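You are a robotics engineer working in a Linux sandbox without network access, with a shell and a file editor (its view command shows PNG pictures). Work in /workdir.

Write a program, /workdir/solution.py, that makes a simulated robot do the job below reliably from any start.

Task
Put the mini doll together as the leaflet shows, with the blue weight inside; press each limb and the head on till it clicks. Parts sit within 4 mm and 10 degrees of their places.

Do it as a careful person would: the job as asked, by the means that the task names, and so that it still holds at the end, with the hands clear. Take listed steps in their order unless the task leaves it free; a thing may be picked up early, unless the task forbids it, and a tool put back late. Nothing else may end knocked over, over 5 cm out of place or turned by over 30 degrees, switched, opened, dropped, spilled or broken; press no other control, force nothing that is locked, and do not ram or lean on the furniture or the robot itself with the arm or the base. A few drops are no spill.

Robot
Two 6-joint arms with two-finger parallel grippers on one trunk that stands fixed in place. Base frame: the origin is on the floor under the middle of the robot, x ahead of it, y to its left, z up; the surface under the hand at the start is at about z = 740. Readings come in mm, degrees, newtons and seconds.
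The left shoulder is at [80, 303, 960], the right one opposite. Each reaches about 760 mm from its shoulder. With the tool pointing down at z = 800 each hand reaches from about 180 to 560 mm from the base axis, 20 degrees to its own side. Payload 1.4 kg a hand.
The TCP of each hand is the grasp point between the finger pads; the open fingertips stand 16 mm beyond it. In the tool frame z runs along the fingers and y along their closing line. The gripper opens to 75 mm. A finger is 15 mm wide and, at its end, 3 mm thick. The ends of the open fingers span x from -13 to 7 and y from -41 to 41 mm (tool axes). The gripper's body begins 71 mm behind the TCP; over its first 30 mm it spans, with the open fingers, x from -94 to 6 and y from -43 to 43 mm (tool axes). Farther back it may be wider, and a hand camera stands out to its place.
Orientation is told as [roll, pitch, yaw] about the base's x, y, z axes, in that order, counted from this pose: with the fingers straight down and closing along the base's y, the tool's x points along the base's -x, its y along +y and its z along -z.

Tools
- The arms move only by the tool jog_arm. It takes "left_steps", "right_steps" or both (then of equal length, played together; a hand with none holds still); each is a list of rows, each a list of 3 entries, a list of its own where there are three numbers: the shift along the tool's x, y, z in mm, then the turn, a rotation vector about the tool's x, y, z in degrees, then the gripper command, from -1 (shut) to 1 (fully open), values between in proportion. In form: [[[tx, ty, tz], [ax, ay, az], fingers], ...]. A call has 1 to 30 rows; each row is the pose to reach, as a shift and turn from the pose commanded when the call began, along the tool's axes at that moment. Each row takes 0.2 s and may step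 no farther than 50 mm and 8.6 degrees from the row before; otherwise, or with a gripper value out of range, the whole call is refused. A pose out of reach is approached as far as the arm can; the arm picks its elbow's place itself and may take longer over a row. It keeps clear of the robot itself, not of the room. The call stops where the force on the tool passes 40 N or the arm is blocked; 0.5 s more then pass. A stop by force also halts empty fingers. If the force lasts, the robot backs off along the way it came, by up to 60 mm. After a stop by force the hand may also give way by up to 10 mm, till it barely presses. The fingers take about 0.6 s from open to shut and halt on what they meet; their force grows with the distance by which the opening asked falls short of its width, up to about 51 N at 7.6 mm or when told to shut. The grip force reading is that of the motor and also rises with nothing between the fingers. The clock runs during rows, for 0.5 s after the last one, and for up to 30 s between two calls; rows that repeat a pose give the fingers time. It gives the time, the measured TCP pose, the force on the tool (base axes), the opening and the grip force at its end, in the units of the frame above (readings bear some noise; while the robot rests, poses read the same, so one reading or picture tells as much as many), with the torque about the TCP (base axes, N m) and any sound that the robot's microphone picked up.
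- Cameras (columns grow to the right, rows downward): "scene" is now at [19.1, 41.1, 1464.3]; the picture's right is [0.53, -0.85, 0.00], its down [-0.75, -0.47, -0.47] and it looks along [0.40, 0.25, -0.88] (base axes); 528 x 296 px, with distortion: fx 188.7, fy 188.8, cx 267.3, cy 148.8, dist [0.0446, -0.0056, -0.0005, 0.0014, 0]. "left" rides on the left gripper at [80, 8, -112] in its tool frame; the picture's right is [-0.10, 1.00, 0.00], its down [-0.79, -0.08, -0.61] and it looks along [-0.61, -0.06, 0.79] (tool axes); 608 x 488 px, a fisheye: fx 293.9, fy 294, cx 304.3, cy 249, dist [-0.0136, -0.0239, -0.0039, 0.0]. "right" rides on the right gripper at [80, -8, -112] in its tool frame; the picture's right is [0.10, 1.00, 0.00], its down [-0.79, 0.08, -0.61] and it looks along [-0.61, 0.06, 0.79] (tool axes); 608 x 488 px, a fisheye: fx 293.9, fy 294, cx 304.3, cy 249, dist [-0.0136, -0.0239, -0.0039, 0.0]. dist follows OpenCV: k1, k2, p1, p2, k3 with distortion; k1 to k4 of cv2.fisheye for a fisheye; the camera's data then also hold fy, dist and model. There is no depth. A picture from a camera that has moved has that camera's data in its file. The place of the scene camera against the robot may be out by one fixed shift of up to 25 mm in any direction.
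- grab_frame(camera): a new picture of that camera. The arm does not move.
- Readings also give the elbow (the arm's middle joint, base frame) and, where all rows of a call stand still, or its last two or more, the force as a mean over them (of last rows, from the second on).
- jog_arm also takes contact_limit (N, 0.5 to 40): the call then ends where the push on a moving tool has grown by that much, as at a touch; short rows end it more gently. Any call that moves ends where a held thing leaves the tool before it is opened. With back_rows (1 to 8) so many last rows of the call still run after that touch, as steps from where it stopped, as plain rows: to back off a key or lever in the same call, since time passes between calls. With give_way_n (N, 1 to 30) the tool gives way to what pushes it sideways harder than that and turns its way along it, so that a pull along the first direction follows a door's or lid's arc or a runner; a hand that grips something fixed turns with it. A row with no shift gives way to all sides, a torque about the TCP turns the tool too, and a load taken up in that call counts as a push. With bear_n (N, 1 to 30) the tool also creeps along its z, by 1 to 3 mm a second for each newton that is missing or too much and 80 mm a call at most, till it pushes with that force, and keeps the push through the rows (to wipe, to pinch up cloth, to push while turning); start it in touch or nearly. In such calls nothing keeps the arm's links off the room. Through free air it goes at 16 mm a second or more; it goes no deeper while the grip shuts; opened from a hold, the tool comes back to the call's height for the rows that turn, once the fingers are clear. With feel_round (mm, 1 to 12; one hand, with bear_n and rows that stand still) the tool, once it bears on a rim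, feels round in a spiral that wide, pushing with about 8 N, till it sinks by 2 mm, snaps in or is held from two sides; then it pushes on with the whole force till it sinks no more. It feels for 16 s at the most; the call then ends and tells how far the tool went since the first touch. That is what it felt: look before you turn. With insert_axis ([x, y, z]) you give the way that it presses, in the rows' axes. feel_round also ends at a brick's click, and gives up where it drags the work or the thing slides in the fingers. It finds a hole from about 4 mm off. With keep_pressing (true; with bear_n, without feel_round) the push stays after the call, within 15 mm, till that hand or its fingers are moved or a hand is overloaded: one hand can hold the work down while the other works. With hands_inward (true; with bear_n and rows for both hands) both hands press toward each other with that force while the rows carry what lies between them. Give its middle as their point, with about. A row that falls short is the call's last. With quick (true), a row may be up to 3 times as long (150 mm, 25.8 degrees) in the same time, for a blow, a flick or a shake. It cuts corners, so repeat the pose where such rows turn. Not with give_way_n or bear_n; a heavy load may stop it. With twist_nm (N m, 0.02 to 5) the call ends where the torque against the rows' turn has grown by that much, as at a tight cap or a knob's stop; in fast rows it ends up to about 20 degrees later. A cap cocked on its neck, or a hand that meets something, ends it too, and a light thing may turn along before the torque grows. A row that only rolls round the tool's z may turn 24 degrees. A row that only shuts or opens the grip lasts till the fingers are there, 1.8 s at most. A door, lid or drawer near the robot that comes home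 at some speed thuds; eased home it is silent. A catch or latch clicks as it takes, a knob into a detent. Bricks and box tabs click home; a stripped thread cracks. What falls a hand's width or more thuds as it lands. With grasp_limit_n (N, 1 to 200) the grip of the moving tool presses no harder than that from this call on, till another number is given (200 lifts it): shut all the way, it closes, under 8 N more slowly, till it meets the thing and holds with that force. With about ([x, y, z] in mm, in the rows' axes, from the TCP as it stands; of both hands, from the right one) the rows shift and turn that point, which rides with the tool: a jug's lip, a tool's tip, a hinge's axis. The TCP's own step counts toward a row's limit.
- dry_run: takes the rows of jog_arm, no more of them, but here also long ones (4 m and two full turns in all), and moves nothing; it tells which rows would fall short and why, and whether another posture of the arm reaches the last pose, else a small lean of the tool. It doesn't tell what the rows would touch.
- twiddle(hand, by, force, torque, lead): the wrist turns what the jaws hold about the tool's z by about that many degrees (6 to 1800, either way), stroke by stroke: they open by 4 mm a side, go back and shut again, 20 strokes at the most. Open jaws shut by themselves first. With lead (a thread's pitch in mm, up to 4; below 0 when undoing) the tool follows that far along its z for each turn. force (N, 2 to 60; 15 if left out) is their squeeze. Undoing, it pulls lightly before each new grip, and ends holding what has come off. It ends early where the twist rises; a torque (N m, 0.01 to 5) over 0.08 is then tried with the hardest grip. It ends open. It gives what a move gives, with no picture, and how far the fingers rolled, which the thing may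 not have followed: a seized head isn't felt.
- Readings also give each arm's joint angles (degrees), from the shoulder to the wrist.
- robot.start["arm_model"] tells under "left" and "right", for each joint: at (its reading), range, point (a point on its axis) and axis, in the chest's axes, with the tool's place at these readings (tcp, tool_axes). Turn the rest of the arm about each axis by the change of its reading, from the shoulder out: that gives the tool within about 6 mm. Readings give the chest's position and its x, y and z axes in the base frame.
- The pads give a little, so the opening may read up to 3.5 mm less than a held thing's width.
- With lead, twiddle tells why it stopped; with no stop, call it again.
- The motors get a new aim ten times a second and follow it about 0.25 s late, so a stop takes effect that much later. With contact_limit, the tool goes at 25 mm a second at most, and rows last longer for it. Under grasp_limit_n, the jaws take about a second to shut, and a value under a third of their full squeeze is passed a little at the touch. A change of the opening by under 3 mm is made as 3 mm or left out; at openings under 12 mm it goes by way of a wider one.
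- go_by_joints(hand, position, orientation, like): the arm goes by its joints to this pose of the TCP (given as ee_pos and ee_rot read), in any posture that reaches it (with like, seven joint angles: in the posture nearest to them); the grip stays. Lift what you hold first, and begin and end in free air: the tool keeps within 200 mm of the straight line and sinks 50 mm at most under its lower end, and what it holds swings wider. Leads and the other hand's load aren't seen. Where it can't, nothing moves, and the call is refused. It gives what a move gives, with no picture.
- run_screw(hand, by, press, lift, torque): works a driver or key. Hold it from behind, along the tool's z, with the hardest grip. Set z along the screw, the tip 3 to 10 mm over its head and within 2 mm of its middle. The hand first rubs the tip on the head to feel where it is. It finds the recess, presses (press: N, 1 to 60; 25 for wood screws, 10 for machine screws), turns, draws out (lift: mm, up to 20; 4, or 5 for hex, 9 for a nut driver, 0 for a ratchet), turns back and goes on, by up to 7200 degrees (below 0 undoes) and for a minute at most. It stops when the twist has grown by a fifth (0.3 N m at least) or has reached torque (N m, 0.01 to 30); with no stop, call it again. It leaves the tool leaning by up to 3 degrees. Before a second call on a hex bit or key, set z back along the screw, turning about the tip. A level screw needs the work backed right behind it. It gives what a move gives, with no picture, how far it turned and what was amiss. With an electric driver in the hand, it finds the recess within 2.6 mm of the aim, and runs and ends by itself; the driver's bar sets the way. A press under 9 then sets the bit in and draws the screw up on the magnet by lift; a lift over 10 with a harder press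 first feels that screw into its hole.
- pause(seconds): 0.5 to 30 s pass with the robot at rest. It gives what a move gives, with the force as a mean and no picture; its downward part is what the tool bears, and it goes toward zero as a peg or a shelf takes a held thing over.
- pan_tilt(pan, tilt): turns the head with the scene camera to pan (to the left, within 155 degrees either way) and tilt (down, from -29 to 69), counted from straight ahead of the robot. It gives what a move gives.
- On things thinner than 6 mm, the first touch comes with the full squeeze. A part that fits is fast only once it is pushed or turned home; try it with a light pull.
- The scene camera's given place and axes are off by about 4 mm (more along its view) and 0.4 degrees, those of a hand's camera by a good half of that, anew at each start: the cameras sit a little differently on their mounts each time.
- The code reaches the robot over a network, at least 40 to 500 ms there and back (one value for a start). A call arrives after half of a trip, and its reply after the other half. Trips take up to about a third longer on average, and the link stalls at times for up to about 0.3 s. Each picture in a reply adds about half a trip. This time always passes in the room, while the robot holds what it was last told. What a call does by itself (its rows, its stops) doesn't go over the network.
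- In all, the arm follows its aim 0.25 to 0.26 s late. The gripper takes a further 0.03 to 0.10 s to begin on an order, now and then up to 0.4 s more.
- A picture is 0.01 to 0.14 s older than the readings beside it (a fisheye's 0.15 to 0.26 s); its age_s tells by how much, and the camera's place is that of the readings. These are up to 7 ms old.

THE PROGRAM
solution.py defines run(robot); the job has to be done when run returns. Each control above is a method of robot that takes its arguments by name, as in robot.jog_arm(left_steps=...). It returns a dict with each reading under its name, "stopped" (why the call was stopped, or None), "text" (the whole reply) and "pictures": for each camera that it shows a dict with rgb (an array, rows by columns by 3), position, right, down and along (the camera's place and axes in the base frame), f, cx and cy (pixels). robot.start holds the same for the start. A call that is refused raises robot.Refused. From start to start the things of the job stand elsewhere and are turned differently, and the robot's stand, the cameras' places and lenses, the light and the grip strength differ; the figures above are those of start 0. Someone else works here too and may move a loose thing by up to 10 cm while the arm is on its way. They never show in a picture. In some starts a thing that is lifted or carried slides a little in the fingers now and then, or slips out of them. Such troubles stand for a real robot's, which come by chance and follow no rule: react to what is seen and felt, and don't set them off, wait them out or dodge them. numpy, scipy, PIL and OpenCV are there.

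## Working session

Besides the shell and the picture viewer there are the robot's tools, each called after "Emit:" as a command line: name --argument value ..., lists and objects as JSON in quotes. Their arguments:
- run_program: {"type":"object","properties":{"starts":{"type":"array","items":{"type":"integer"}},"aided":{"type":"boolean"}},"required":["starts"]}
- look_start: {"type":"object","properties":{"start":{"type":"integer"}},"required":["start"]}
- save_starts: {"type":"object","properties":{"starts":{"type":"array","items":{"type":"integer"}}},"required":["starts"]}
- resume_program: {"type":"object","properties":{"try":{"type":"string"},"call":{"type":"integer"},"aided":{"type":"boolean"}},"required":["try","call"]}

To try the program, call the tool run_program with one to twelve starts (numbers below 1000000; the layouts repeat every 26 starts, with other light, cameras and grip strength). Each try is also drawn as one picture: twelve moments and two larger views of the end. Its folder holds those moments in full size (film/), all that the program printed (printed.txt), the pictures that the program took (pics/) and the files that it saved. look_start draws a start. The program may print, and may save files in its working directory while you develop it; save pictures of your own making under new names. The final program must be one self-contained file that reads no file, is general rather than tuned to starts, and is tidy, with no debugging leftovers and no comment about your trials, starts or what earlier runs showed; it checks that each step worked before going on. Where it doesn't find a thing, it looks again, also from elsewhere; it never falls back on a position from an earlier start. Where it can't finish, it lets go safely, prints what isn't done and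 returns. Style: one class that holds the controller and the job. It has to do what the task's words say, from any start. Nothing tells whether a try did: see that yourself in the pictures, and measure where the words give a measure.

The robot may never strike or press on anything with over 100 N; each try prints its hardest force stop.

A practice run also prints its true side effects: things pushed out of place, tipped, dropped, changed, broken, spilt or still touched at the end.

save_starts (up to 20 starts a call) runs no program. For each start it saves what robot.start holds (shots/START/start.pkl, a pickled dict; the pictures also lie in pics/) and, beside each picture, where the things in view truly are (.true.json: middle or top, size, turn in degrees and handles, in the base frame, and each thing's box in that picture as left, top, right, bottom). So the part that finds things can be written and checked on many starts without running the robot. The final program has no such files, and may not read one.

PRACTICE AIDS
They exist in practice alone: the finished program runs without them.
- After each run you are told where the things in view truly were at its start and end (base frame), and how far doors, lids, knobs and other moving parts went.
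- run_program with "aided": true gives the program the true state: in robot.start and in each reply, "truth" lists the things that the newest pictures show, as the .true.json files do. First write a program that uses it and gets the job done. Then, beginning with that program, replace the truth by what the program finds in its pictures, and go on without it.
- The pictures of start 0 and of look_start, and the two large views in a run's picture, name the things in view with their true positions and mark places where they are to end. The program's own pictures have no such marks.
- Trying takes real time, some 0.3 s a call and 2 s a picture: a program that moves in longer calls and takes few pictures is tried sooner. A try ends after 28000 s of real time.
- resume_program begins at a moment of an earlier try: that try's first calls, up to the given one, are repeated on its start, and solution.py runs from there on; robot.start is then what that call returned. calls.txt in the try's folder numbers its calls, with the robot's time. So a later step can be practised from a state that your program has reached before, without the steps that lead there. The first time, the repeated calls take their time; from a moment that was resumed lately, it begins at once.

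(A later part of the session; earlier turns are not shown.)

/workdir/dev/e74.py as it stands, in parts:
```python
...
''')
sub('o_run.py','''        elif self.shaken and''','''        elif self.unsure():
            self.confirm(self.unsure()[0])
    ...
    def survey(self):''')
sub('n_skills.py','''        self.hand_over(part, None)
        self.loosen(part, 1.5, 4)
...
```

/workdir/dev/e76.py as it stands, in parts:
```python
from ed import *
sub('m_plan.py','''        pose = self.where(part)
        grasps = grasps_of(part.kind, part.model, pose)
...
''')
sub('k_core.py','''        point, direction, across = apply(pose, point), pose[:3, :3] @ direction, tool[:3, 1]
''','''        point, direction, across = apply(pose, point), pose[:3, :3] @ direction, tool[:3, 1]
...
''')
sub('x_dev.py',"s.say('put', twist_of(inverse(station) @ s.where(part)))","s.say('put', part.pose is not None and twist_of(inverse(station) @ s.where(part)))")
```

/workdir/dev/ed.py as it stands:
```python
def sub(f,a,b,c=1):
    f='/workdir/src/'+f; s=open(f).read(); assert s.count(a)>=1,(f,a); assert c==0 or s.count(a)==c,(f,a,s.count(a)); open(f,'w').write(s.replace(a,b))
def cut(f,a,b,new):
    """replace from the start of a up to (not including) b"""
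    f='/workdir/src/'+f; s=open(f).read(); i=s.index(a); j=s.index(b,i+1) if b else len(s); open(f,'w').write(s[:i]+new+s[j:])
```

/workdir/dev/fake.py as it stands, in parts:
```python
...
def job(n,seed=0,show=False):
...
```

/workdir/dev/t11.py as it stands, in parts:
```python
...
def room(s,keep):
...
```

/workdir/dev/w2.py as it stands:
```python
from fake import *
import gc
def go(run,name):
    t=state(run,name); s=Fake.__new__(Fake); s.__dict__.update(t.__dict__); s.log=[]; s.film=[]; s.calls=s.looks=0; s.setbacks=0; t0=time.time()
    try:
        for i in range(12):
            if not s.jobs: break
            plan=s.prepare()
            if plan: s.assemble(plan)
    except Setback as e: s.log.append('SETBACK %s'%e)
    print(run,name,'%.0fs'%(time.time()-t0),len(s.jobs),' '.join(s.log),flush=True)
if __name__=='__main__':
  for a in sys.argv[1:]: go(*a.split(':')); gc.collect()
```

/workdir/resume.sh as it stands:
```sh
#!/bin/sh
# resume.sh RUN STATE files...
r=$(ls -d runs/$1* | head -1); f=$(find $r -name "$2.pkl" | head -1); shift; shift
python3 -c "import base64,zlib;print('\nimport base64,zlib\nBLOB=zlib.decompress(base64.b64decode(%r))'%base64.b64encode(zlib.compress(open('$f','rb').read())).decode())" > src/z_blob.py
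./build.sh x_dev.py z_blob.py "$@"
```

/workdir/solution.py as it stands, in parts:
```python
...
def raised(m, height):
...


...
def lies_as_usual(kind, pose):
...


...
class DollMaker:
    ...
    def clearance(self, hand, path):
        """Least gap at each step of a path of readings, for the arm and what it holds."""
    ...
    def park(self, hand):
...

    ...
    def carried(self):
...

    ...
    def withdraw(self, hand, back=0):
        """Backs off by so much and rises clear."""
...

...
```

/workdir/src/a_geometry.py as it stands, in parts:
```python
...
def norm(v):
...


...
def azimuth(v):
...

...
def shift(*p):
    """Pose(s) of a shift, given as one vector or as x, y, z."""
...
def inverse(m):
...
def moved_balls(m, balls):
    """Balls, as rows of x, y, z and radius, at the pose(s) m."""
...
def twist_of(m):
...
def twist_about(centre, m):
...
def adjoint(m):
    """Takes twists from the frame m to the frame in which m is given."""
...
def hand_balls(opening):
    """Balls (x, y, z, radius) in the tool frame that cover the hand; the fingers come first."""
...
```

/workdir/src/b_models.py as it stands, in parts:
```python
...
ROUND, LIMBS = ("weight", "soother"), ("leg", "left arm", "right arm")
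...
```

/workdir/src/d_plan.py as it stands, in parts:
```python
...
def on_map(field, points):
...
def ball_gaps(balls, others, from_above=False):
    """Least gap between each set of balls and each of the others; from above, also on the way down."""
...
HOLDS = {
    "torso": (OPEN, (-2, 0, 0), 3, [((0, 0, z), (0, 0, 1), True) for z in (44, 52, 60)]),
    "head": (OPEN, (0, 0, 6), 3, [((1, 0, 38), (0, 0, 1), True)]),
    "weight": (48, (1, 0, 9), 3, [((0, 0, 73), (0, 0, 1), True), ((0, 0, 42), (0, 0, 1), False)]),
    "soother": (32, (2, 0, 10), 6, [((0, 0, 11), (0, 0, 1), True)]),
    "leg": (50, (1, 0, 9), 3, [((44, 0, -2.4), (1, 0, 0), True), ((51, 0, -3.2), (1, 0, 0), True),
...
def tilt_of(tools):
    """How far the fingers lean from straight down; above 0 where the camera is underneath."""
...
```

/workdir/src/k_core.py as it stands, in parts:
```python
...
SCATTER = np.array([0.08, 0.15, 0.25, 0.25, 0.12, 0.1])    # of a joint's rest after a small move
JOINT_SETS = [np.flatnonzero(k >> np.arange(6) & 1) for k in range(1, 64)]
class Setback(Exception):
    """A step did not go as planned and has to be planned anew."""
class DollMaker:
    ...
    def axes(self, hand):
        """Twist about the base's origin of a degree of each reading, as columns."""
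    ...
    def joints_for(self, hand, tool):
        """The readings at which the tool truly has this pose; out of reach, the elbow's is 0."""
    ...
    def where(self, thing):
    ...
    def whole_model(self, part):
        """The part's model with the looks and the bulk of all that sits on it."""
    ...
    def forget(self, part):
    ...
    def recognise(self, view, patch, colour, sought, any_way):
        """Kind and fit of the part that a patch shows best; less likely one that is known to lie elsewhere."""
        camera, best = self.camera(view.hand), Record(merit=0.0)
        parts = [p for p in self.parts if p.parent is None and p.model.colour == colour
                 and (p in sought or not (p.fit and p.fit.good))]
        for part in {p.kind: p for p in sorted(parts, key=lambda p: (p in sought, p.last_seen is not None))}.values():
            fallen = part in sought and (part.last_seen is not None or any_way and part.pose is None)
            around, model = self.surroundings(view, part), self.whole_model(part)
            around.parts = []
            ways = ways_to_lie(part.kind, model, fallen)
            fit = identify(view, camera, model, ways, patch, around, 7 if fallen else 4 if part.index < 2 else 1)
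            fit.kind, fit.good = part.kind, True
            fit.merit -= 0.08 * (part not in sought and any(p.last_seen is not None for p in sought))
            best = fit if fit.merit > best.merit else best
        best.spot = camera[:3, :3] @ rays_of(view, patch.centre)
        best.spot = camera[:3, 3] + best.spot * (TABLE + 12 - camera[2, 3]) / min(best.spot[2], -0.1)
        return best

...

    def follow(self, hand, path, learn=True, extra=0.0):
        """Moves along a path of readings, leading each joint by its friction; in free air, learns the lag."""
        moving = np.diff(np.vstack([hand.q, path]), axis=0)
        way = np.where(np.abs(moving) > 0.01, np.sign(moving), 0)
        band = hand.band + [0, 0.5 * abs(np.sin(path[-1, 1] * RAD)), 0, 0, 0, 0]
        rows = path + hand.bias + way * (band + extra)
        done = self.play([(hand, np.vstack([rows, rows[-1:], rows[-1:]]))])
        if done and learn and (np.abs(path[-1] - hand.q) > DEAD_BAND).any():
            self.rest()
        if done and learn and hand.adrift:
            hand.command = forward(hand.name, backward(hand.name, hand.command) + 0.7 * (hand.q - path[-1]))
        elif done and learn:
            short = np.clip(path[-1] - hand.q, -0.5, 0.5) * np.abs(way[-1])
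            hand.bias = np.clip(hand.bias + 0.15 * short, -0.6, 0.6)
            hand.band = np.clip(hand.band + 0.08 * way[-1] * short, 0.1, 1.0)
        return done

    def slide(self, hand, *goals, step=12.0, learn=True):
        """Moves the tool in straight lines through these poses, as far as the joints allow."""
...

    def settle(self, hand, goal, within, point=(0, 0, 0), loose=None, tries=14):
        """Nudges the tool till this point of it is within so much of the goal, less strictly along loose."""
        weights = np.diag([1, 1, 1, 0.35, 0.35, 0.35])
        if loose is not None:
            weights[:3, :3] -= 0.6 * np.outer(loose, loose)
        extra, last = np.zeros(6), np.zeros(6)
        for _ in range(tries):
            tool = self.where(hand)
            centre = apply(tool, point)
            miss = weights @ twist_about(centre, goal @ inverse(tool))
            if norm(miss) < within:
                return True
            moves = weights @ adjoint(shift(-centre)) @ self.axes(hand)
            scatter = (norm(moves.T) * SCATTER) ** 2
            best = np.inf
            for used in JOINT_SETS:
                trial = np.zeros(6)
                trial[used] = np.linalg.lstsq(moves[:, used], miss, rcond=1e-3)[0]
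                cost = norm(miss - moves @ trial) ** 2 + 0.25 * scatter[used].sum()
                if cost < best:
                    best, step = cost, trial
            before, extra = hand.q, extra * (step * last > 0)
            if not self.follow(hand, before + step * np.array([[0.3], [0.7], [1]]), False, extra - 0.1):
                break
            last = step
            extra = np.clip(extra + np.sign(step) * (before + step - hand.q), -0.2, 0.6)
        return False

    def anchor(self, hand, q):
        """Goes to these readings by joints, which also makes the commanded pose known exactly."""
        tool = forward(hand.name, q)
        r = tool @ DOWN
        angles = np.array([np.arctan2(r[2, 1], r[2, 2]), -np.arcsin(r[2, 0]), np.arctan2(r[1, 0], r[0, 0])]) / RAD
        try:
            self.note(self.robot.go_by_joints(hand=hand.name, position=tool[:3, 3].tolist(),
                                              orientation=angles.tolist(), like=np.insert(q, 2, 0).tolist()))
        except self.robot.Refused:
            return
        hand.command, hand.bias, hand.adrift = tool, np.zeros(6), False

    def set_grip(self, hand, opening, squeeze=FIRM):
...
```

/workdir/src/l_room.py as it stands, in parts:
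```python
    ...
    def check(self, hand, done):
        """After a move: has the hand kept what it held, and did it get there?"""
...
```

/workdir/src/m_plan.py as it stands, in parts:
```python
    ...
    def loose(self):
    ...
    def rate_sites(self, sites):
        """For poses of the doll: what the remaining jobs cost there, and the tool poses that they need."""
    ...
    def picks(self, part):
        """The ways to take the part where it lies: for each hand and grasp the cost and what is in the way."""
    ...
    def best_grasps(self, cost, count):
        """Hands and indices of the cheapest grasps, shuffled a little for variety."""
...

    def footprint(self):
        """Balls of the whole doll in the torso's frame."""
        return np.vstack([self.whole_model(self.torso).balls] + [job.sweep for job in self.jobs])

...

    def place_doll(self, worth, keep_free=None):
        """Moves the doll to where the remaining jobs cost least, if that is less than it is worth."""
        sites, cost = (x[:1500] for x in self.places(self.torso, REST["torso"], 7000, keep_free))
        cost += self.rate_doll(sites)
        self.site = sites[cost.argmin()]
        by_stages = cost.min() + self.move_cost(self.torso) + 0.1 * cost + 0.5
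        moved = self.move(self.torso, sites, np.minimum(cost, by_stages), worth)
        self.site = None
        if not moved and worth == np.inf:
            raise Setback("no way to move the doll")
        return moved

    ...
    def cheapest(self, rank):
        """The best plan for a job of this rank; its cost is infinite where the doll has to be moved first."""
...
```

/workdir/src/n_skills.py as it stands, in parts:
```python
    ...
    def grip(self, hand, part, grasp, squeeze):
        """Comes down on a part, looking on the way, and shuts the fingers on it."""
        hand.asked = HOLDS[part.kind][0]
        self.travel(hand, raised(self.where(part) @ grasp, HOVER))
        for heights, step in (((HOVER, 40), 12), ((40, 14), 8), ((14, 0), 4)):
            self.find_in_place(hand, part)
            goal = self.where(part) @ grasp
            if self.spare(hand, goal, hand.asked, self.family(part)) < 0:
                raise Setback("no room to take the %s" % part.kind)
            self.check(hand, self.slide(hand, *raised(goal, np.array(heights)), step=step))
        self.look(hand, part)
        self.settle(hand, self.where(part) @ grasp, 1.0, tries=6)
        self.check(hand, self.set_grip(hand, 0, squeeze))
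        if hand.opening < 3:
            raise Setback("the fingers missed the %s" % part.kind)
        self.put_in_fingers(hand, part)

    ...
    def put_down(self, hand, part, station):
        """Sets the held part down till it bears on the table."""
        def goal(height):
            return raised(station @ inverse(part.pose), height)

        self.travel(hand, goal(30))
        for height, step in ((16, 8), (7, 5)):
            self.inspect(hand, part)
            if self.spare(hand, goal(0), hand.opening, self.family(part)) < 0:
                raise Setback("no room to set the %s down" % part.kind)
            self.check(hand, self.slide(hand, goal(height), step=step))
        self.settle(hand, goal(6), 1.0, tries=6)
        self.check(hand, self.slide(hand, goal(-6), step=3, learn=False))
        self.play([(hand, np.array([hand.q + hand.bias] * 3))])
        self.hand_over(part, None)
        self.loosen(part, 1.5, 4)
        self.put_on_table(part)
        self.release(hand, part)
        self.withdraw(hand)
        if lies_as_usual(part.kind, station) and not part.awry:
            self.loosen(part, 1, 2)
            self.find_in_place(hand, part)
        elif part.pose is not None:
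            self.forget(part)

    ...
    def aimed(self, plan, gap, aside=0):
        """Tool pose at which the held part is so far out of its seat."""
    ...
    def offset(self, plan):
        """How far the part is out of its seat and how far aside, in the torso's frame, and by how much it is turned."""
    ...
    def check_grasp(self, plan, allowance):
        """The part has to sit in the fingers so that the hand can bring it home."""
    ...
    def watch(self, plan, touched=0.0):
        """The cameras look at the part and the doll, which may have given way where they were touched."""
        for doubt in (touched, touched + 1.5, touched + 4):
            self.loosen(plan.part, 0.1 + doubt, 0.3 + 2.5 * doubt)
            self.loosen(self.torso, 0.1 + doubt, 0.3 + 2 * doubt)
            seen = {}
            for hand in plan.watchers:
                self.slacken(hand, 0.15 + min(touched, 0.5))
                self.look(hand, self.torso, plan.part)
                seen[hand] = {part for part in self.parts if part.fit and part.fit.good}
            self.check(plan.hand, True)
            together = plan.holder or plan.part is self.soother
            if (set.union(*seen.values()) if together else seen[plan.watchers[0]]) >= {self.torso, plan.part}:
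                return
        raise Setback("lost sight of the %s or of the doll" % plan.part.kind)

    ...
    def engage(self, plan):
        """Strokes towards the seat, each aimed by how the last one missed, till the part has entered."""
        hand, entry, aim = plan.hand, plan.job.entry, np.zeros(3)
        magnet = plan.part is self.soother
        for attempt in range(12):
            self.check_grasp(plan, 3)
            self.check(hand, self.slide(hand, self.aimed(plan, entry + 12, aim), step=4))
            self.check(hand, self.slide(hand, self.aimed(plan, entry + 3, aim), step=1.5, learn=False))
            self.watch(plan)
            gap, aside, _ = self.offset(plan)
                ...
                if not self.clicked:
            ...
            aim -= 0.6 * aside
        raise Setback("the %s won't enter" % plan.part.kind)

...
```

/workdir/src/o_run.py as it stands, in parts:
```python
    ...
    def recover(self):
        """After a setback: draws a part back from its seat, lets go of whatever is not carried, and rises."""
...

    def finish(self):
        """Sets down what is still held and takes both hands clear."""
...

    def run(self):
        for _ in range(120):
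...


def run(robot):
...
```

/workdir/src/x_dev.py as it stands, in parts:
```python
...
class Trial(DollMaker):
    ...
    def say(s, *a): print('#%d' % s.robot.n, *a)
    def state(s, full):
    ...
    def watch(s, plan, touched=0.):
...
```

```bash
cd /workdir; p(){ awk -v a=$2 -v b=$3 '/^#/{n=substr($1,2)+0} n>=a&&n<=b' runs/$1/printed.txt | sed 's/  */ /g' | cut -c1-150; echo; }; p 047_start10 886 901; p 047_start7 166 177;  p 047_start7 700 724; p 047_start9 460 500
```

```text
#887 look right True torso:0.89/324/1 head:0.93/158/0 leg:0.93/235/1 leg:0.89/184/0 lefta:0.92/68/0 right:0.87/191/1
#888 look right True torso:0.90/323/0 head:0.95/158/0 leg:0.94/235/0 leg:0.93/184/0 lefta:0.92/68/0 right:0.88/184/0
#891 look left True torso:0.75/252/0 head:0.99/119/0 weigh:0.92/43/1 !leg:0.96/23/0 leg:0.89/47/0 lefta:0.95/107/0 right:0.76/61/0 sooth:0.97/26/0
#892 look right True torso:0.76/230/0 head:0.97/115/1 !weigh:0.74/22/0 leg:0.90/268/0 leg:0.91/195/0 lefta:0.90/61/0 right:0.89/141/0
#892 read [30.44 -1.95 8.06] seen [30.2 -2.18 8.09 -0.45 0.37 0.68] F [-3.5 -1.8 0.7]
#896 look left False torso:0.75/250/0 head:0.99/119/0 weigh:0.92/42/1 !leg:0.96/21/0 leg:0.88/46/0 lefta:0.95/105/0 !right:0.55/38/0 sooth:0.95/26/0
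#897 look right True torso:0.78/228/2 weigh:0.84/29/0 leg:0.89/306/0 leg:0.91/207/0 lefta:0.92/118/0 right:0.84/161/0
#898 look left False torso:0.75/248/0 head:0.99/119/0 weigh:0.93/42/1 leg:0.88/48/0 lefta:0.95/106/0 !right:0.53/35/0 sooth:0.95/26/0
#899 look right True torso:0.78/231/0 !weigh:0.81/29/0 leg:0.90/302/0 leg:0.92/207/0 lefta:0.91/119/0 right:0.88/159/0
#900 look left False torso:0.75/248/0 head:0.99/119/0 weigh:0.93/42/1 leg:0.88/47/0 lefta:0.96/107/0 !right:0.58/35/0 sooth:0.96/26/0
#901 look right True torso:0.80/231/0 !weigh:0.80/29/0 leg:0.89/306/0 leg:0.92/207/0 lefta:0.94/123/0 right:0.87/163/0
Setback: lost sight of the right arm or of the doll
#901 RECOVER [('assemble', 2359), ('assemble', 2144), ('engage', 2075), ('watch', 2348), ('watch', 2039)]

#168 look right True weigh:0.97/186/1 leg:0.98/213/0 leg:0.99/319/1 lefta:0.86/186/0 right:0.99/74/0 sooth:0.91/58/0
#170 picked 20.4 [ 0.03 2.35 5.43 1.07 -0.65 2.32]
#173 look right True torso:0.94/450/2 head:0.98/68/0 weigh:0.96/180/0 leg:0.99/119/0 lefta:0.90/161/2 sooth:0.93/59/0
#174 look right True torso:0.93/454/0 head:0.98/68/0 weigh:0.97/190/0 leg:0.99/120/0 lefta:0.91/161/0 sooth:0.93/59/0
Setback: the weight has slid in the fingers
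#174 RECOVER [('assemble', 2359), ('assemble', 2139), ('check_grasp', 2023)]
#177 PICK right weight at [ 520.4 -131.48 868.06 -0.34 1.04 -135.63] tilt 23
#177 picked 20.4 [ 0. -0. 0. 0. 0. 0.]
#177 PUT [ 466.17 -214.95 740. 0. 0. -68.18]

#700 look right False torso:0.73/340/2 !head:0.11/302/1 weigh:0.82/62/0 lefta:0.87/251/0 right:0.93/178/0 sooth:0.90/51/0
#701 look right True torso:0.74/335/0 head:0.98/346/2 weigh:0.91/49/0 lefta:0.87/251/0 right:0.92/178/0 sooth:0.92/51/0
#702 look right True torso:0.73/335/0 head:0.97/346/0 weigh:0.91/49/0 lefta:0.87/251/0 right:0.94/175/0 sooth:0.90/51/0
#708 look left False torso:0.78/208/0 !head:0.49/154/0 weigh:0.98/35/0 leg:0.85/159/0 leg:0.82/64/0 lefta:0.78/63/0 right:0.78/82/0 sooth:0.93/42/0
#709 look right True torso:0.74/341/0 head:0.98/343/0 !weigh:0.86/23/0 lefta:0.89/250/0 right:0.92/199/0 sooth:0.94/52/0
#710 look left False torso:0.77/212/0 !head:0.47/152/0 weigh:0.98/35/0 leg:0.86/159/0 leg:0.79/64/0 lefta:0.82/63/0 right:0.78/91/0 sooth:0.94/42/0
#711 look right True torso:0.75/345/0 head:0.97/346/0 lefta:0.88/250/0 right:0.92/199/0 sooth:0.95/50/0
#712 look left False torso:0.78/213/0 !head:0.51/159/0 weigh:0.98/35/0 leg:0.88/160/0 leg:0.80/64/0 lefta:0.81/63/0 right:0.80/85/0 sooth:0.94/42/0
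#713 look right True torso:0.75/351/0 head:0.97/345/0 lefta:0.88/250/0 right:0.92/199/0 sooth:0.93/50/0
Setback: lost sight of the head or of the doll
#713 RECOVER [('assemble', 2359), ('assemble', 2142), ('watch', 2348), ('watch', 2039)]
#723 JOB head
#723 PICK right head at [509.07 -95.12 905.35 4.55 3.41 172.53] tilt 39

#463 settle left False 6 [-1.39 -0.33 0.08 -0.81 0.98 -0.11] bias [-0.02 -0.25 0.14 -0.29 -0.07 -0.02] band [0.21 0.56 0.57 0.46 0.36 0.33]
#466 look left True torso:0.73/290/2 leg:0.71/379/1 leg:0.78/212/1 lefta:0.88/350/3 right:0.61/188/0
#473 picked 47.5 [-0.4 1.41 1.78 1.02 -0.25 0.14]
#473 PUT [ 580.69 -1.19 740. 0. 0. -177. ]
#477 look left True torso:0.77/295/0 leg:0.79/387/0 leg:0.76/211/0 lefta:0.99/92/0 right:0.58/190/0 sooth:0.80/142/0
#480 look left True torso:0.72/298/0 leg:0.81/385/0 leg:0.76/211/0 lefta:0.96/68/0 right:0.59/186/0 sooth:0.82/135/0
#488 settle left False 6 [ 2.6 -1.32 4.66 0.64 -0.54 -0.1 ] bias [-0.02 -0.42 -0.08 -0.44 -0.22 0. ] band [0.21 0.63 0.53 0.47 0.44 0.32]
#492 look left True torso:0.70/366/1 leg:0.70/382/0 leg:0.73/204/0 lefta:0.93/73/0 right:0.63/192/0 sooth:0.82/139/0
#497 look left True torso:0.64/373/0 head:0.98/98/0 weigh:0.94/65/0 leg:0.96/102/0 leg:0.92/229/0 lefta:0.98/102/0 right:0.76/147/0
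#497 put [-0.99 0.53 1.26 -0.17 -0.07 0.14]
#497 PICK left torso at [ 581.71 -1.67 741.26 -0.11 0.26 -176.86] tilt 44
#500 look left True torso:0.52/340/1 head:0.98/106/1 !weigh:0.43/66/0 leg:0.95/77/5 leg:0.91/236/3 lefta:0.95/105/3 !right:0.49/124/0
```

```bash
cd /workdir/dev; export OMP_NUM_THREADS=1 OPENBLAS_NUM_THREADS=1; cat > e77.py <<'E'
from ed import *
cut('k_core.py','    def settle(self','    def anchor(','''    def settle(self, hand, goal):
        """Nudges the tool to the goal with the joints that do it best; the longer it takes, the more may be left."""
        weights = np.diag([1, 1, 1, 0.35, 0.35, 0.35])
        extra, last = np.zeros(6), np.zeros(6)
        for attempt in range(14):
            tool = self.where(hand)
            miss = weights @ twist_about(tool[:3, 3], goal @ inverse(tool))
            if norm(miss) < 1 + 0.2 * attempt:
                return
            moves = weights @ adjoint(shift(-tool[:3, 3])) @ self.axes(hand)
            scatter = (norm(moves.T) * SCATTER) ** 2
            best = np.inf
            for used in JOINT_SETS:
                trial = np.zeros(6)
                trial[used] = np.linalg.lstsq(moves[:, used], miss, rcond=1e-3)[0]
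                cost = norm(miss - moves @ trial) ** 2 + 0.25 * scatter[used].sum()
                if cost < best:
                    best, step = cost, trial
            before, extra = hand.q, extra * (step * last > 0)
            self.check(hand, self.follow(hand, before + step * np.array([[0.3], [0.7], [1]]), False, extra - 0.1))
            last = step
            extra = np.clip(extra + np.sign(step) * (before + step - hand.q), -0.2, 0.6)

''')
sub('n_skills.py','self.settle(hand, self.where(part) @ grasp, 1.0, tries=6)','self.settle(hand, self.where(part) @ grasp)')
sub('n_skills.py','self.settle(hand, goal(6), 1.0, tries=6)','self.settle(hand, goal(6))')
cut('x_dev.py','    def settle(s','    def follow(s','''    def settle(s, hand, goal):
        n = s.robot.n; super().settle(hand, goal); m = twist_about(s.where(hand)[:3, 3], goal @ inverse(s.where(hand)))
        if norm(m[:3]) > 2: s.say('settle', hand.name, s.robot.n - n, m)
''')
sub('n_skills.py','together = plan.holder or plan.part is self.soother','together = doubt > touched or plan.holder or plan.part is self.soother')
cut('n_skills.py','        for attempt in range(12):\n            self.check_grasp','        raise Setback("the %s won','''        for attempt in range(16):
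            self.check_grasp(plan, 3)
            self.check(hand, self.slide(hand, self.aimed(plan, entry + 12, aim), step=4))
            self.check(hand, self.slide(hand, self.aimed(plan, entry + 3, aim), step=1.5, learn=False))
            self.watch(plan)
            gap, aside, _ = self.offset(plan)
            if norm(aside) < (2 if magnet else 0.8) + min(0.15 * attempt, 0.9) and not self.clicked:
                depth = 1.5 + 0.2 * attempt if magnet else 6
                self.check(hand, self.slide(hand, self.aimed(plan, entry - depth, aim), step=1.2, learn=False))
                if not self.clicked:
                    self.watch(plan, 0.5)
                    gap, aside, _ = self.offset(plan)
            if self.clicked or (gap < 1 and norm(aside) < 2.3 if magnet else gap < entry - 2.5):
                return
            aim -= aside * max(1 / (attempt + 1.5), 0.3)
''')
E
python3 e77.py; grep -n "settle" ../src/[a-w]_*.py; cat > w5.py <<'E'
from w2 import *
s=state('047_start9','P0442'); s.depth=0
print(twist_of(s.where(s.torso)),[ (p.kind,twist_of(s.where(p)).round()) for p in s.loose()])
b=s.cheapest(2); print(b.cost)
g=s.picks(s.torso); print(np.isfinite(g.cost).sum(1)); 
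for h in (0,1):
    k=np.argsort(g.cost[h])[:8]; print(g.cost[h,k], tilt_of(s.where(s.torso)@g.tools[k]), azimuth(-(s.where(s.torso)@g.tools[k])[:,:3,0]), g.blocked[h,k].any(1))
go('047_start9','P0442')
E
python3 w5.py
```

```text
../src/d_plan.py:110:    Where the hand can't hold it so, the part is tipped and settles by itself; from a cost of HAPHAZARD on it may not.
../src/d_plan.py:122:    settles = SETTLES[kind] if lies_as_usual(kind, rest) else 5
../src/d_plan.py:123:    cost = np.where(tipped < settles, 0.3 * (tipped > 0.1) + tipped / 25, HAPHAZARD + tipped / 90)
../src/k_core.py:468:    def settle(self, hand, goal):
../src/n_skills.py:32:        self.settle(hand, self.where(part) @ grasp)
../src/n_skills.py:58:        """Opens the fingers round a part, which settles as they do, and looks at it."""
../src/n_skills.py:80:        self.settle(hand, goal(6))
[ 529.16 -115.82  740.69    0.23    0.03 -177.14] [('head', array([ 525., -328.,  739.,   -0.,    0., -132.])), ('left arm', array([639., -58., 752.,   5.,   1., -78.])), ('soother', array([629.,  79., 740.,   0.,  -0.,   0.]))]
1.7414465917925945
[ 33 112]
[0.09 0.09 0.11 0.11 0.15 0.15 0.16 0.19] [44. 44. 48. 48. 52. 52. 52. 56.] [-75.14 -75.14 -75.14 -75.14 -75.14 -75.14 -87.14 -75.14] [False False False False False False False False]
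[0.   0.   0.   0.01 0.01 0.01 0.01 0.01] [24. 24. 24. 32. 32. 32. 32. 32.] [80.86 80.86 92.86 92.86 80.86 92.86 92.86 80.86] [False False False False False False False False]
047_start9 P0442 8s 0 R:torso(24)>448,-55,28 R:larm(32)>474,86,-124 L:larm(48)*44 R:torso(24)>511,-86,-84 L:soother(32)>494,8,-62 R:head(24)*24 R:soother(-24)*66
```

```bash
cd /workdir/dev; export OMP_NUM_THREADS=1 OPENBLAS_NUM_THREADS=1; (time timeout 570 python3 fake.py $(seq 0 25)) > ../tmp/fake_a.txt 2>&1; sort -n ../tmp/fake_a.txt | awk '{print $1,$2,$4,$6, gsub(/torso/,"torso"), /SETBACK|CLOSE|LIMIT|ARMS|NOOBS/?"!":""}' | tr '\n' ';'
```

```text
    0 ;0 26s 3 0 1 ;real 4m45.908s   0 ;sys 0m8.648s   0 ;user 9m11.295s   0 ;1 26s 4 0 1 ;2 21s 4 0 1 ;3 33s 4 0 1 ;4 22s 3 0 1 ;5 21s 4 0 1 ;6 25s 3 0 1 ;7 24s 5 0 1 ;8 20s 3 0 1 ;9 20s 4 0 1 ;10 19s 3 0 1 ;11 16s 2 0 1 ;12 22s 3 0 1 !;13 21s 5 0 1 ;14 26s 8 0 3 ;15 23s 5 0 1 !;16 24s 3 0 3 !;17 12s 3 0 1 ;18 21s 4 0 1 ;19 16s 3 4 1 !;20 19s 2 0 1 ;21 19s 4 0 1 ;22 25s 5 0 2 ;23 25s 3 0 1 !;24 22s 3 0 1 ;25 16s 2 0 1 ;
```

```bash
cd /workdir/dev; export OMP_NUM_THREADS=1 OPENBLAS_NUM_THREADS=1; grep -E "SETBACK|CLOSE|LIMIT|ARMS|NOOBS|^14" ../tmp/fake_a.txt; cat > e78.py <<'E'
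from ed import *
cut('m_plan.py','    def footprint(self','    def place_doll(','''    def footprint(self, rank=np.inf):
        """Balls of the doll in the torso's frame, with all that is put on it before the jobs of this rank are over."""
        return np.vstack([self.whole_model(self.torso).balls] + [job.sweep for job in self.jobs if job.rank <= rank])

    def hems_in(self, sites, part):
        """For poses of the doll: whether it keeps the hands from this part when its turn has come."""
        doll = self.footprint(min(job.rank for job in self.jobs if job.kind == part.kind) - (part.kind not in LIMBS))
        grasps, blocked = self.picks(part), norm(sites[:, :3, 3] - self.where(part)[:3, 3]) < 280
        for _, k in self.best_grasps(grasps.cost, 25):
            tools = inverse(sites[blocked]) @ self.where(part) @ grasps.tools[k]
            balls = moved_balls(tools, hand_balls(HOLDS[part.kind][0]))
            blocked[blocked] = ball_gaps(balls, doll, True).min(1) < 8
        return blocked

    def rate_doll(self, sites):
        feet = moved_balls(sites, self.footprint())
        edge = (on_map(self.room.edge, feet) - feet[..., 3]).min(1)
        hemmed = sum(self.hems_in(sites, part) for part in self.loose())
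        return self.rate_sites(sites)[0] + np.clip((5 - edge) / 10, 0, 5) + 1.2 * hemmed

''')
E
python3 e78.py; (time timeout 570 python3 fake.py $(seq 0 25)) > ../tmp/fake_b.txt 2>&1; sort -n ../tmp/fake_b.txt | awk '{print $1,$2,$4,$6, gsub(/torso/,"torso"), /SETBACK|CLOSE|LIMIT|ARMS|NOOBS/?"!":""}' | tr '\n' ';';  grep -E "SETBACK|CLOSE|LIMIT|ARMS|NOOBS|^14" ../tmp/fake_b.txt
```

```text
12  22s moves 3 left 0 | L:torso(16)>464,133,-167 L:weight(24)*23 L:leg(48)*47 R:leg(44)*44 CLOSE2[l 9/12 room100 weight37 arms12] L:rarm(24)>523,198,88 L:rarm(48)*44 L:larm(32)>462,-93,-75 R:larm(48)*44 L:head(24)*24 L:soother(-24)*66
14  26s moves 8 left 0 | R:torso(24)>547,-107,-175 L:weight(64)>452,-71,42 R:weight(24)*23 L:leg(48)*47 R:leg(48)*48 R:torso(24)>524,-115,177 R:torso(32)>520,8,175 R:larm(48)>605,-106,-113 R:larm(48)*44 L:head(24)>476,145,130 L:rarm(32)>625,149,134 L:rarm(48)*44 R:soother(40)>580,-122,27 L:head(32)*31 R:soother(-24)*66
15  23s moves 5 left 0 | L:torso(24)>488,95,168 L:weight(52)*52 L:leg(44)*44 CLOSE2[r 7/9 room101 weight39 arms12] L:leg(32)>550,9,-164 R:leg(48)*48 L:larm(48)>581,-27,-113 R:larm(48)*44 L:rarm(8)>556,259,103 L:rarm(48)*44 R:soother(40)>495,-127,-34 R:head(44)*43 R:soother(-24)*66
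16  24s moves 3 left 0 | L:torso(24)>444,135,-165 L:weight(16)*15 L:leg(48) CLOSE2[l 35/38 room2 torso75 arms418]*47 L:leg(24)>436,272,-144 R:leg(48)*47 L:rarm(48) CLOSE2[l 12/15 room2 right arm69 arms519] CLOSE2[l 0/15 room2 torso110 arms518]*44 L:larm(48)>459,-4,-117 R:larm(48)*44 L:head(48)*47 R:soother(-24)*66
19  16s moves 3 left 4 | L:torso(40)>466,-137,-174 L:weight(40)*39 L:leg(48)*47 L:leg(24)>458,235,-127 R:leg(48)*48 R:larm(48)>596,37,-111 SETBACK no room to set the left arm down
23  25s moves 3 left 0 | L:torso(24)>449,25,-165 L:weight(-8)*-8 R:leg(48)*48 L:leg(48) CLOSE2[l 18/19 room2 leg65 arms494] CLOSE2[l 0/10 room2 right arm96 arms507]*48 L:larm(40) CLOSE0[l 13/14 room0 left arm69 arms529]>336,258,-79 CLOSE0[l 0/9 room0 right arm50 arms529] R:larm(48)*44 L:rarm(8)>315,465,138 L:rarm(48)*44 L:head(16)*16 L:soother(-24)*66
    0 ;0 26s 3 0 1 ;real 5m4.773s   0 ;sys 0m11.124s   0 ;user 9m45.607s   0 ;1 28s 4 0 1 ;2 24s 5 0 1 ;3 34s 4 0 1 !;4 18s 2 0 1 ;5 21s 4 0 1 ;6 25s 3 0 1 ;7 24s 5 0 1 ;8 23s 4 0 2 ;9 21s 4 0 1 ;10 21s 3 0 1 ;11 18s 2 0 1 ;12 30s 4 0 1 ;13 22s 5 0 1 ;14 24s 6 0 1 ;15 28s 5 0 1 ;16 24s 3 0 2 !;17 14s 3 0 1 ;18 25s 5 0 1 ;19 24s 4 0 1 ;20 21s 2 0 1 ;21 21s 4 0 1 ;22 24s 4 0 1 ;23 24s 3 0 1 !;24 19s 2 0 1 ;25 17s 2 0 1 ; 3  34s moves 4 left 0 | L:torso(24)>448,135,-175 L:weight(16)*15 L:leg(8)>354,155,-126 R:leg(48)*48 L:leg(24)>287,-138,34 L:leg(44)*44 CLOSE2[r 5/8 room34 weight39 arms12] R:larm(48)*44 L:rarm(24)>380,-27,166 L:rarm(48)*44 R:head(40)*39 R:soother(-24)*65
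14  24s moves 6 left 0 | R:torso(24)>514,-179,-174 L:weight(64)>493,-74,0 R:weight(16)*15 L:leg(48)*47 R:leg(48)*48 R:larm(48)>650,-66,-119 R:larm(48)*44 L:rarm(32)>597,162,111 L:rarm(48)*44 L:head(24)>488,0,-148 R:soother(44)>460,-316,-55 R:head(16)*15 R:soother(-24)*65
16  24s moves 3 left 0 | L:torso(24)>443,98,169 L:weight(16)*16 R:leg(48)*48 L:leg(48)*48 L:rarm(48) CLOSE2[l 11/13 room2 right arm69 arms519] CLOSE2[l 0/10 room2 torso127 arms518]*44 L:larm(48)>531,-1,-78 R:larm(48)*44 R:head(24)>413,-78,33 L:head(16)*16 R:soother(-24)*66
23  24s moves 3 left 0 | L:torso(24)>466,17,-157 L:weight(-16)*-15 R:leg(48)*48 L:leg(48) CLOSE2[l 15/17 room2 leg65 arms494] CLOSE2[l 0/10 room2 right arm96 arms507]*48 L:larm(40) CLOSE0[l 13/14 room0 left arm69 arms529]>351,259,-82 CLOSE0[l 0/10 room0 right arm50 arms529] R:larm(48)*44 L:rarm(8)>291,441,140 L:rarm(48)*44 L:head(24)*24 L:soother(-24)*66
```

```bash
cd /workdir/dev; export OMP_NUM_THREADS=1 OPENBLAS_NUM_THREADS=1; cat > e79.py <<'E'
from ed import *
sub('k_core.py','''            fallen = part in sought and (part.last_seen is not None or any_way and part.pose is None)
''','''            fallen = part in sought and (part.last_seen is not None or (
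                any_way if part.pose is None else not lies_as_usual(part.kind, part.pose)))
''')
cut('o_run.py','    def finish(self','    def run(self','''    def let_go(self, part):
        """Lowers a held part where it is, as far as there is room, and opens the fingers."""
        hand = part.parent
        tools = raised(self.where(hand), -np.arange(0, 300, 3))
        free = np.cumprod(self.clearance(hand, self.joints_for(hand, tools)) > -1).sum()
        self.slide(hand, tools[max(free - 1, 0)], step=4, learn=False)
        self.set_grip(hand, hand.wide)
        self.forget(part)
        self.withdraw(hand)

    def finish(self):
        """Sets down what is still held and takes both hands clear."""
        for attempt in range(5):
            try:
                if self.carried():
                    (self.restage if attempt < 3 else self.let_go)(self.carried())
                if not self.carried():
                    for hand in sorted(self.hands, key=lambda h: -self.where(h)[2, 3]):
                        self.park(hand)
                    return
            except (Setback, self.robot.Refused):
                self.recover()

''')
E
python3 e79.py; cd ..; ./resume.sh 047_start7 P0755; python3 -c "import ast;ast.parse(open('solution.py').read())"; cat src/c_vision.py
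```

```text
# -------------------------------------------------------------------- vision

FOCAL = 294.0      # misfits are counted in pixels of a hand camera
GRID = 56          # a patch is compared with a part on so many cells squared
CELLS = np.stack(np.divmod(np.arange(GRID * GRID), GRID), 1)


def soft(x):
    return 1 / (1 + np.exp(-np.clip(x, -30, 30)))


def table_colour(rgb):
    """Median colour of the green table top, or None where too little of it shows."""
    small = cv2.blur(rgb, (5, 5))[::3, ::3].astype(float)
    green = (small[..., 1] > 1.05 * small[..., [0, 2]].max(2)) & (small[..., 1] > 50)
    if green.sum() < 500:
        return None
    return np.median(small[green] / small[green][:, 1:2], 0) * np.median(small[green][:, 1])


def camera_pose(picture):
    z = unit(picture["along"])
    x = unit(np.cross(picture["down"], z))
    pose = shift(picture["position"])
    pose[:3, :3] = np.c_[x, np.cross(z, x), z]
    return pose


def make_view(picture, table):
    """Lens data and, for each colour of the parts, how much each pixel looks like it."""
    view = Record(focal=np.array([picture["f"], picture["fy"]]), centre=np.array([picture["cx"], picture["cy"]]),
                  lens=[*picture["dist"][3::-1], 1], rgb=picture["rgb"])
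    image = (picture["rgb"] * (np.array([0.84, 1, 0.84]) * table[1] / table)).astype(np.float32)
    r, g, b = cv2.split(image)
    view.tone = cv2.merge([0.12 * (r + g + b), r - g, 0.5 * (g - b)])
    r, g, b = cv2.split(cv2.GaussianBlur(image, (0, 0), 0.7))
    red, blue = np.log((r + 4) / (g + 4)), np.log((b + 4) / (g + 4))
    light = (r + g + b) / np.float32(2.68 * table[1])
    skin = np.maximum(soft((red - 0.27) / 0.04) * soft((-blue - 0.14) / 0.05),
                      soft((red - 0.4 * blue - 0.19) / 0.04) * soft((1 - light) / 0.1) * soft((-blue - 0.05) / 0.05))
    grey = soft((0.2 - red) / 0.04) * soft((red + 0.095) / 0.02) * soft((blue + 0.28) / 0.05)
    view.like = {
        SKIN: skin, HAIR: skin,
        WHITE: grey * soft((light - 0.45) / 0.08) * soft((0.12 - blue) / 0.04),
        BLUE: soft((blue - 0.5 * red - 0.07) / 0.025) * soft((blue + 0.03) / 0.025),
        TEAL: soft((0.6 * blue - red - 0.2) / 0.03) * soft((0.08 - blue) / 0.03),
        HOLE: np.clip(0.3 - 0.9 * np.log(light + 0.02), 0, 3) * soft((red - 0.1) / 0.05)}
    view.green = (soft((-red - 0.06) / 0.025) * soft((-blue - 0.04) / 0.03) * soft((red + 0.36) / 0.03)
                  * soft((light - 0.13) / 0.03))
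    view.ground = np.maximum(view.green, soft((red - 0.05) / 0.015) * soft((blue - 0.01) / 0.02))
    shade = np.log(image[..., 0] + 10)
    view.rough = np.minimum(np.abs(shade - cv2.medianBlur(shade, 3)), 0.08)
    view.dark = grey * soft((0.62 - light) / 0.06)
    view.black = grey * soft((0.42 - light) / 0.05)
    return view


def project(view, p):
    """Pixels of points in the camera frame."""
    r = norm(p[..., :2])[..., None] + 1e-9
    t = np.arctan2(r, p[..., 2:])
    return view.centre + view.focal * p[..., :2] / r * np.where(t < 1.45, t * np.polyval(view.lens, t * t), 9)


def rays_of(view, uv):
    """Unit rays in the camera frame through these pixels."""
    xy = (uv - view.centre) / view.focal
    t = r = norm(xy)[..., None] + 1e-9
    for _ in range(6):
        t = r / np.polyval(view.lens, t * t)
    return np.concatenate([xy / r * np.sin(t), np.cos(t)], -1)


def in_picture(view, uv, border=1):
    inside = ((uv > border) & (uv < np.array(view.green.shape[::-1]) - 1 - border)).all(-1)
    return inside & (norm(uv - view.centre) < 301 - border)


def sample(image, uv):
    if uv.ndim == 2:
        return sample(image, uv[:, None])[:, 0]
    uv = uv.astype(np.float32)
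    return cv2.remap(image, uv[..., 0], uv[..., 1], cv2.INTER_LINEAR)


def cast_on_model(model, pose, rays):
    """Distance and colour of what the camera's rays first hit of a part."""
    eye, rays = inverse(pose)[:3, 3], rays @ pose[:3, :3]
    distance, colour = np.full(len(rays), np.inf), np.zeros(len(rays), np.uint8)
    middle = rays @ (model.middle - eye)
    near = np.flatnonzero(norm(model.middle - eye) ** 2 - middle ** 2 < model.radius ** 2)
    if len(near):
        t = middle[near, None] + np.arange(-model.radius, model.radius, 1.2)
        index = ((eye - model.corner + t[..., None] * rays[near, None]) / VOXEL).astype(int)
        index = np.clip(index, 0, np.array(model.voxels.shape) - 1)
        hits = model.voxels[index[..., 0], index[..., 1], index[..., 2]] * (t > 0)
        first = np.arange(len(near)), (hits > 0).argmax(1)
        colour[near] = hits[first]
        distance[near] = np.where(hits[first] > 0, t[first], np.inf)
    return distance, colour


def cast_on_hulls(hulls, rays):
    """Distance at which the camera's rays first enter one of these convex bodies."""
    distance = np.full(len(rays), np.inf)
    for planes in hulls:
        slope = rays @ planes[:, :3].T + 1e-12
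        t = -planes[:, 3] / slope
        enter, leave = np.where(slope < 0, t, -np.inf).max(1), np.where(slope > 0, t, np.inf).min(1)
        distance = np.where((enter < leave) & (enter > 0), np.minimum(distance, enter), distance)
    return distance


def doubled(point, outward, length, colour):
    """Which outline points have another edge just outside them, closer than the voxels can tell."""
    sight, depth = unit(point), norm(point)[:, None]
    out, along = (depth * way @ sight.T for way in (outward, np.cross(outward, sight)))
    return ((out > 0.15) & (out < 1.6) & (np.abs(along) < 0.6 * length) & (outward @ outward.T > 0.8)
            & (colour[:, None] == colour)).any(1)


def outline(view, model, pose, around):
    """The points of a part's outline and markings that should show at this pose."""
    sight = model.point - inverse(pose)[:3, 3]
    facing1, facing2 = (sight * model.normal1).sum(1), (sight * model.normal2).sum(1)
    marking = (model.colour1 != model.colour2) & (facing1 < 0) & (facing2 < 0)
    k = np.flatnonzero(((facing1 * facing2 < 0) | marking) & (model.length > 0.15))
    facing1, facing2, marking, sight = facing1[k], facing2[k], marking[k], unit(sight[k])
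    colour1, colour2, across = model.colour1[k], model.colour2[k], model.across[k]

    tangent = unit(np.cross(across, model.normal1[k] + model.normal2[k]))
    sideways = np.cross(tangent, sight)
    sideways *= np.sign((sideways * across).sum(1) * np.where((colour1 == WHITE) | (colour2 == HOLE), -1, 1))[:, None]
    outward = np.abs(facing2)[:, None] * model.normal1[k] + np.abs(facing1)[:, None] * model.normal2[k]
    outward = unit(np.where(marking[:, None], sideways, outward))
    hole = (colour1 == HOLE) | (colour2 == HOLE)
    colour = np.where(marking, np.where(hole, HOLE, SKIN), np.where(facing1 < 0, colour1, colour2))
    length = model.length[k] * np.abs((tangent * np.cross(outward, sight)).sum(1))

    point, outward = apply(pose, model.point[k]), outward @ pose[:3, :3].T
    depth, rays = norm(point), unit(point + 1.3 * outward)
    distance, behind = np.full(len(k), np.inf), np.zeros(len(k), int)
    for other, place in [(model, pose)] + around.parts + [(m, pose @ p) for m, p in around.riders]:
        d, c = cast_on_model(other, place, rays)
        behind, distance = np.where(d < distance, c, behind), np.minimum(distance, d)
    alike = (behind == colour) | (np.isin(behind, (SKIN, HAIR, HOLE)) & np.isin(colour, (SKIN, HAIR)))
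    swap = (colour == WHITE) & (behind == SKIN)
    colour, behind = np.where(swap, SKIN, colour), np.where(swap, WHITE, behind)
    outward[swap] *= -1
    frontal = -np.maximum(facing1, facing2) / depth > 0.25
    shows = np.where(marking, (distance > depth - 5) & ((behind == WHITE) | hole) & frontal,
                     (distance > depth - 1.5) & ~alike)
    shows &= (cast_on_hulls(around.hulls, rays) > depth) & in_picture(view, project(view, point), 6)
    shows[shows] = ~doubled(point[shows], outward[shows], length[shows], colour[shows])
    shows &= colour != DULL
    by_hand = cast_on_hulls([planes - [0, 0, 0, 5] for planes in around.hulls], rays[shows]) < depth[shows] + 8
    return Record(local=model.point[k][shows], point=point[shows], outward=outward[shows], colour=colour[shows],
                  behind=behind[shows], length=np.minimum(length * FOCAL / depth, 4)[shows], by_hand=by_hand)


def find_edges(view, line, reach):
    """Seeks the edge within so many pixels of each outline point; notes its plane and how sure it is."""
    sight = unit(line.point)
    steps = np.arange(-reach - 5, reach + 5.01, 0.5)
    uv = project(view, sight[:, None] + steps[:, None] * line.outward[:, None] / FOCAL)
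    like = np.zeros(uv.shape[:2], np.float32)
    for colour in np.unique(line.colour):
        like[line.colour == colour] = sample(view.like[colour], uv[line.colour == colour])
    tone, inside = sample(view.tone, uv), in_picture(view, uv)
    rows, j = np.arange(len(sight)), np.arange(8, len(steps) - 8)

    def mean(values, first, last):
        return sum(values[:, j + t] for t in range(first, last + 1)) / (last - first + 1)

    change = mean(tone, -4, -2) - mean(tone, 2, 4)
    within = mean(like, -6, -3)
    score = np.maximum(np.clip(within - mean(like, 3, 6), 0, 1) * norm(change) / (norm(change) + 10),
                       np.clip(within, 0, 1) * 0.5 * soft((norm(change) - 9) / 2)) * inside[:, j - 8] * inside[:, j + 8]
    best = (score * np.exp(-0.5 * (steps[j] / (reach + 1)) ** 2)).argmax(1)
    slope = np.einsum("ijk,ik->ij", tone[:, :-2] - tone[:, 2:], unit(change[rows, best]))
    window = j[best, None] + np.arange(-3, 4)
    window = window[rows, slope[rows[:, None], window - 1].argmax(1), None] + np.arange(-3, 4)
    slope = slope[rows[:, None], window - 1]
    slope = np.clip(slope - 0.4 * slope.max(1, keepdims=True), 0, None) + 1e-9
    line.offset = (slope * steps[window]).sum(1) / slope.sum(1)
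    line.plane = line.outward - line.offset[:, None] / FOCAL * sight
    finger = np.where((line.behind == WHITE)[:, None], sample(view.black, uv), sample(view.dark, uv))
    line.clear = 1 - line.by_hand * mean(finger, 3, 8)[rows, best]
    line.sure = np.clip((score[rows, best] * line.clear - 0.15) / 0.3, 0, 1)


def fit_part(view, model, expected, spread, around, start=None, reaches=(8, 5, 3, 2, 2)):
    """Pose in the camera frame at which a part's outline lies on the picture's edges.

    Twists are taken about the part's middle. Besides the pose, the result holds what
    the picture alone says there (information, gradient) and the share that matches.
    """
    pose = expected if start is None else start
    prior = np.linalg.inv(spread)
    anchor = apply(expected, model.middle)
    for reach in reaches:
        line = outline(view, model, pose, around)
        if len(line.point) < 8:
            return Record(pose=pose, match=0.0, shown=0.0, matched=0.0, oddness=0.0)
        find_edges(view, line, reach)
        scale = max(0.4, reach / 4)
        for power in (1, 1.5, 1.5, None):
            point, middle = apply(pose, line.local), apply(pose, model.middle)
            slope = FOCAL / norm(point)[:, None] * line.plane
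            misfit = (slope * point).sum(1)
            slope = np.c_[slope, np.cross(point - middle, slope) * RAD]
            weight = line.sure * line.length / (1 + (misfit / scale) ** 2) ** (power or 1.5)
            weight /= 6 * scale ** 2 * (1 + (150 / norm(point)) ** 2)
            information, gradient = slope.T @ (slope * weight[:, None]), slope.T @ (weight * misfit)
            away = twist_about(anchor, pose @ inverse(expected))
            if power:
                pose = about(middle, -np.linalg.solve(information + prior, gradient + prior @ away)) @ pose
    shown = (line.length * np.maximum(line.clear, 0.3)).sum()
    matched = (line.sure * line.length * np.exp(-misfit ** 2 / (2 + (120 / norm(point)) ** 2))).sum()
    return Record(pose=pose, information=information, gradient=gradient, shown=shown, matched=matched,
                  match=matched / (shown + 1e-9), oddness=away @ prior @ away)


def patches(view, colour, taken):
    """The free patches of a colour that the table mostly surrounds, each sampled on a grid about its centre."""
    labels = ndimage.label((view.like[colour] > 0.5) & ~taken)[0]
    whites = ndimage.label(ndimage.binary_opening((view.like[WHITE] > 0.5) & ~taken, np.ones((3, 3))))[0]
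    for k in np.flatnonzero(np.bincount(labels.ravel())[1:] > (200 if colour == SKIN else 50)) + 1:
        own = labels == k
        away, size = cv2.distanceTransform((~own).astype(np.uint8), cv2.DIST_L2, 3), np.sqrt(own.sum())
        if view.ground[(away > 2) & (away < 6)].mean() < 0.4:
            continue
        white = np.isin(whites, np.setdiff1d(whites[away < 0.3 * size], whites[away > 0.8 * size]))
        own |= np.isin(labels, np.setdiff1d(labels[ndimage.binary_dilation(white, iterations=2)],
                                            labels[away > 0.8 * size]))
        own = ndimage.binary_fill_holes(own | white) & ~white
        if own.sum() < 40:
            continue
        patch = Record(cell=size / 16, centre=np.argwhere(own).mean(0)[::-1])
        uv = patch.centre + patch.cell * (CELLS + 0.5 - GRID / 2)
        own, white, patch.rough = (sample(cv2.GaussianBlur(x.astype(np.float32), (0, 0), 0.5 * patch.cell), uv)
                                   for x in (own, white, view.rough))
        cover = np.minimum(3, 1 / (own + white + 1e-6))
        patch.own, patch.white, patch.inner = own * cover, white * cover, own > 0.98
        yield patch


def likeness(view, model, poses, patch):
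    """How well the part at these poses looks like the patch, and how far in pixels it is off centre."""
    points = apply(poses, model.cloud)
    index = np.clip((project(view, points) - patch.centre) / patch.cell + GRID / 2, 0, GRID - 1).astype(int)
    facing = (points * (model.cloud_normal @ np.swapaxes(poses[:, :3, :3], 1, 2))).sum(2) < 0
    index = (index[..., 0] * GRID + index[..., 1]) * facing
    order, rows = np.argsort(-norm(points), 1), np.arange(len(poses))[:, None]
    drawn = np.zeros((len(poses), GRID * GRID), np.uint8)
    drawn[rows, index[rows, order]] = model.cloud_colour[order]
    drawn[:, 0] = 0
    white = drawn == WHITE
    own = (drawn > 0) & ~white
    both = (drawn > 0) @ (patch.own + patch.white) + own @ patch.own + white @ patch.white
    score = both / ((drawn > 0).sum(1) + patch.own.sum() + patch.white.sum())
    if patch.inner.sum() > 20:
        rough, hair = patch.rough[patch.inner], drawn[:, patch.inner] == HAIR
        score += 0.04 * unit(hair - hair.mean(1, keepdims=True)) @ unit(rough - rough.mean())
    return score, patch.cell * (patch.own @ CELLS / patch.own.sum() - own @ CELLS / (own.sum(1)[:, None] + 1e-9))


def guess_poses(view, camera, model, ways, patch):
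    """Poses in the camera frame at which a part that lies on the table in these ways covers the patch."""
    middles, uv = apply(ways, model.middle), np.tile(patch.centre, (len(ways), 1))
    for _ in range(2):
        rays = rays_of(view, uv) @ camera[:3, :3].T
        reach = (TABLE + middles[:, 2:] - camera[2, 3]) / np.minimum(rays[:, 2:], -0.1)
        poses = inverse(camera) @ shift(camera[:3, 3] + reach * rays - middles) @ ways
        score, miss = map(np.concatenate, zip(*(likeness(view, model, some, patch)
                                                for some in np.array_split(poses, len(poses) // 40 + 1))))
        uv = uv + miss
    return poses, score


def identify(view, camera, model, ways, patch, around, tries):
    """The best fit of a part to the patch, if it lies in one of these ways."""
    poses, scores = guess_poses(view, camera, model, ways, patch)
    unusual = 0.02 * (ways[:, 2, :3] @ model.up < 0.9)
    best = Record(merit=0.0)
    for _ in range(tries):
        k = (scores - unusual).argmax()
        if scores[k] < 0.72:
            break
        middle, up, axis = apply(poses[k], model.middle), camera[2, :3], poses[k, :3, model.long]
        spread = np.diag([3.0] * 3 + [4.0] * 3) ** 2
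        spread[:3, :3] += 0.06 ** 2 * np.outer(middle, middle)
        spread[3:, 3:] += 10 ** 2 * (np.outer(up, up) + np.outer(axis, axis) * (unusual[k] > 0))
        fit = fit_part(view, model, poses[k], spread, around, reaches=(6, 4, 3, 2))
        if tries > 1 and fit.match > 0.3:
            fit = fit_part(view, model, poses[k], spread, around, fit.pose, (5, 3, 2))
        fit.likeness = likeness(view, model, fit.pose[None], patch)[0][0]
        fit.merit = fit.likeness + 0.4 * (fit.match - 1) - 0.004 * fit.oddness - unusual[k]
        best = fit if fit.merit > best.merit else best
        scores[(poses[:, :3, :3] * poses[k, :3, :3]).sum((1, 2)) > 2.7] = 0
    return best
```

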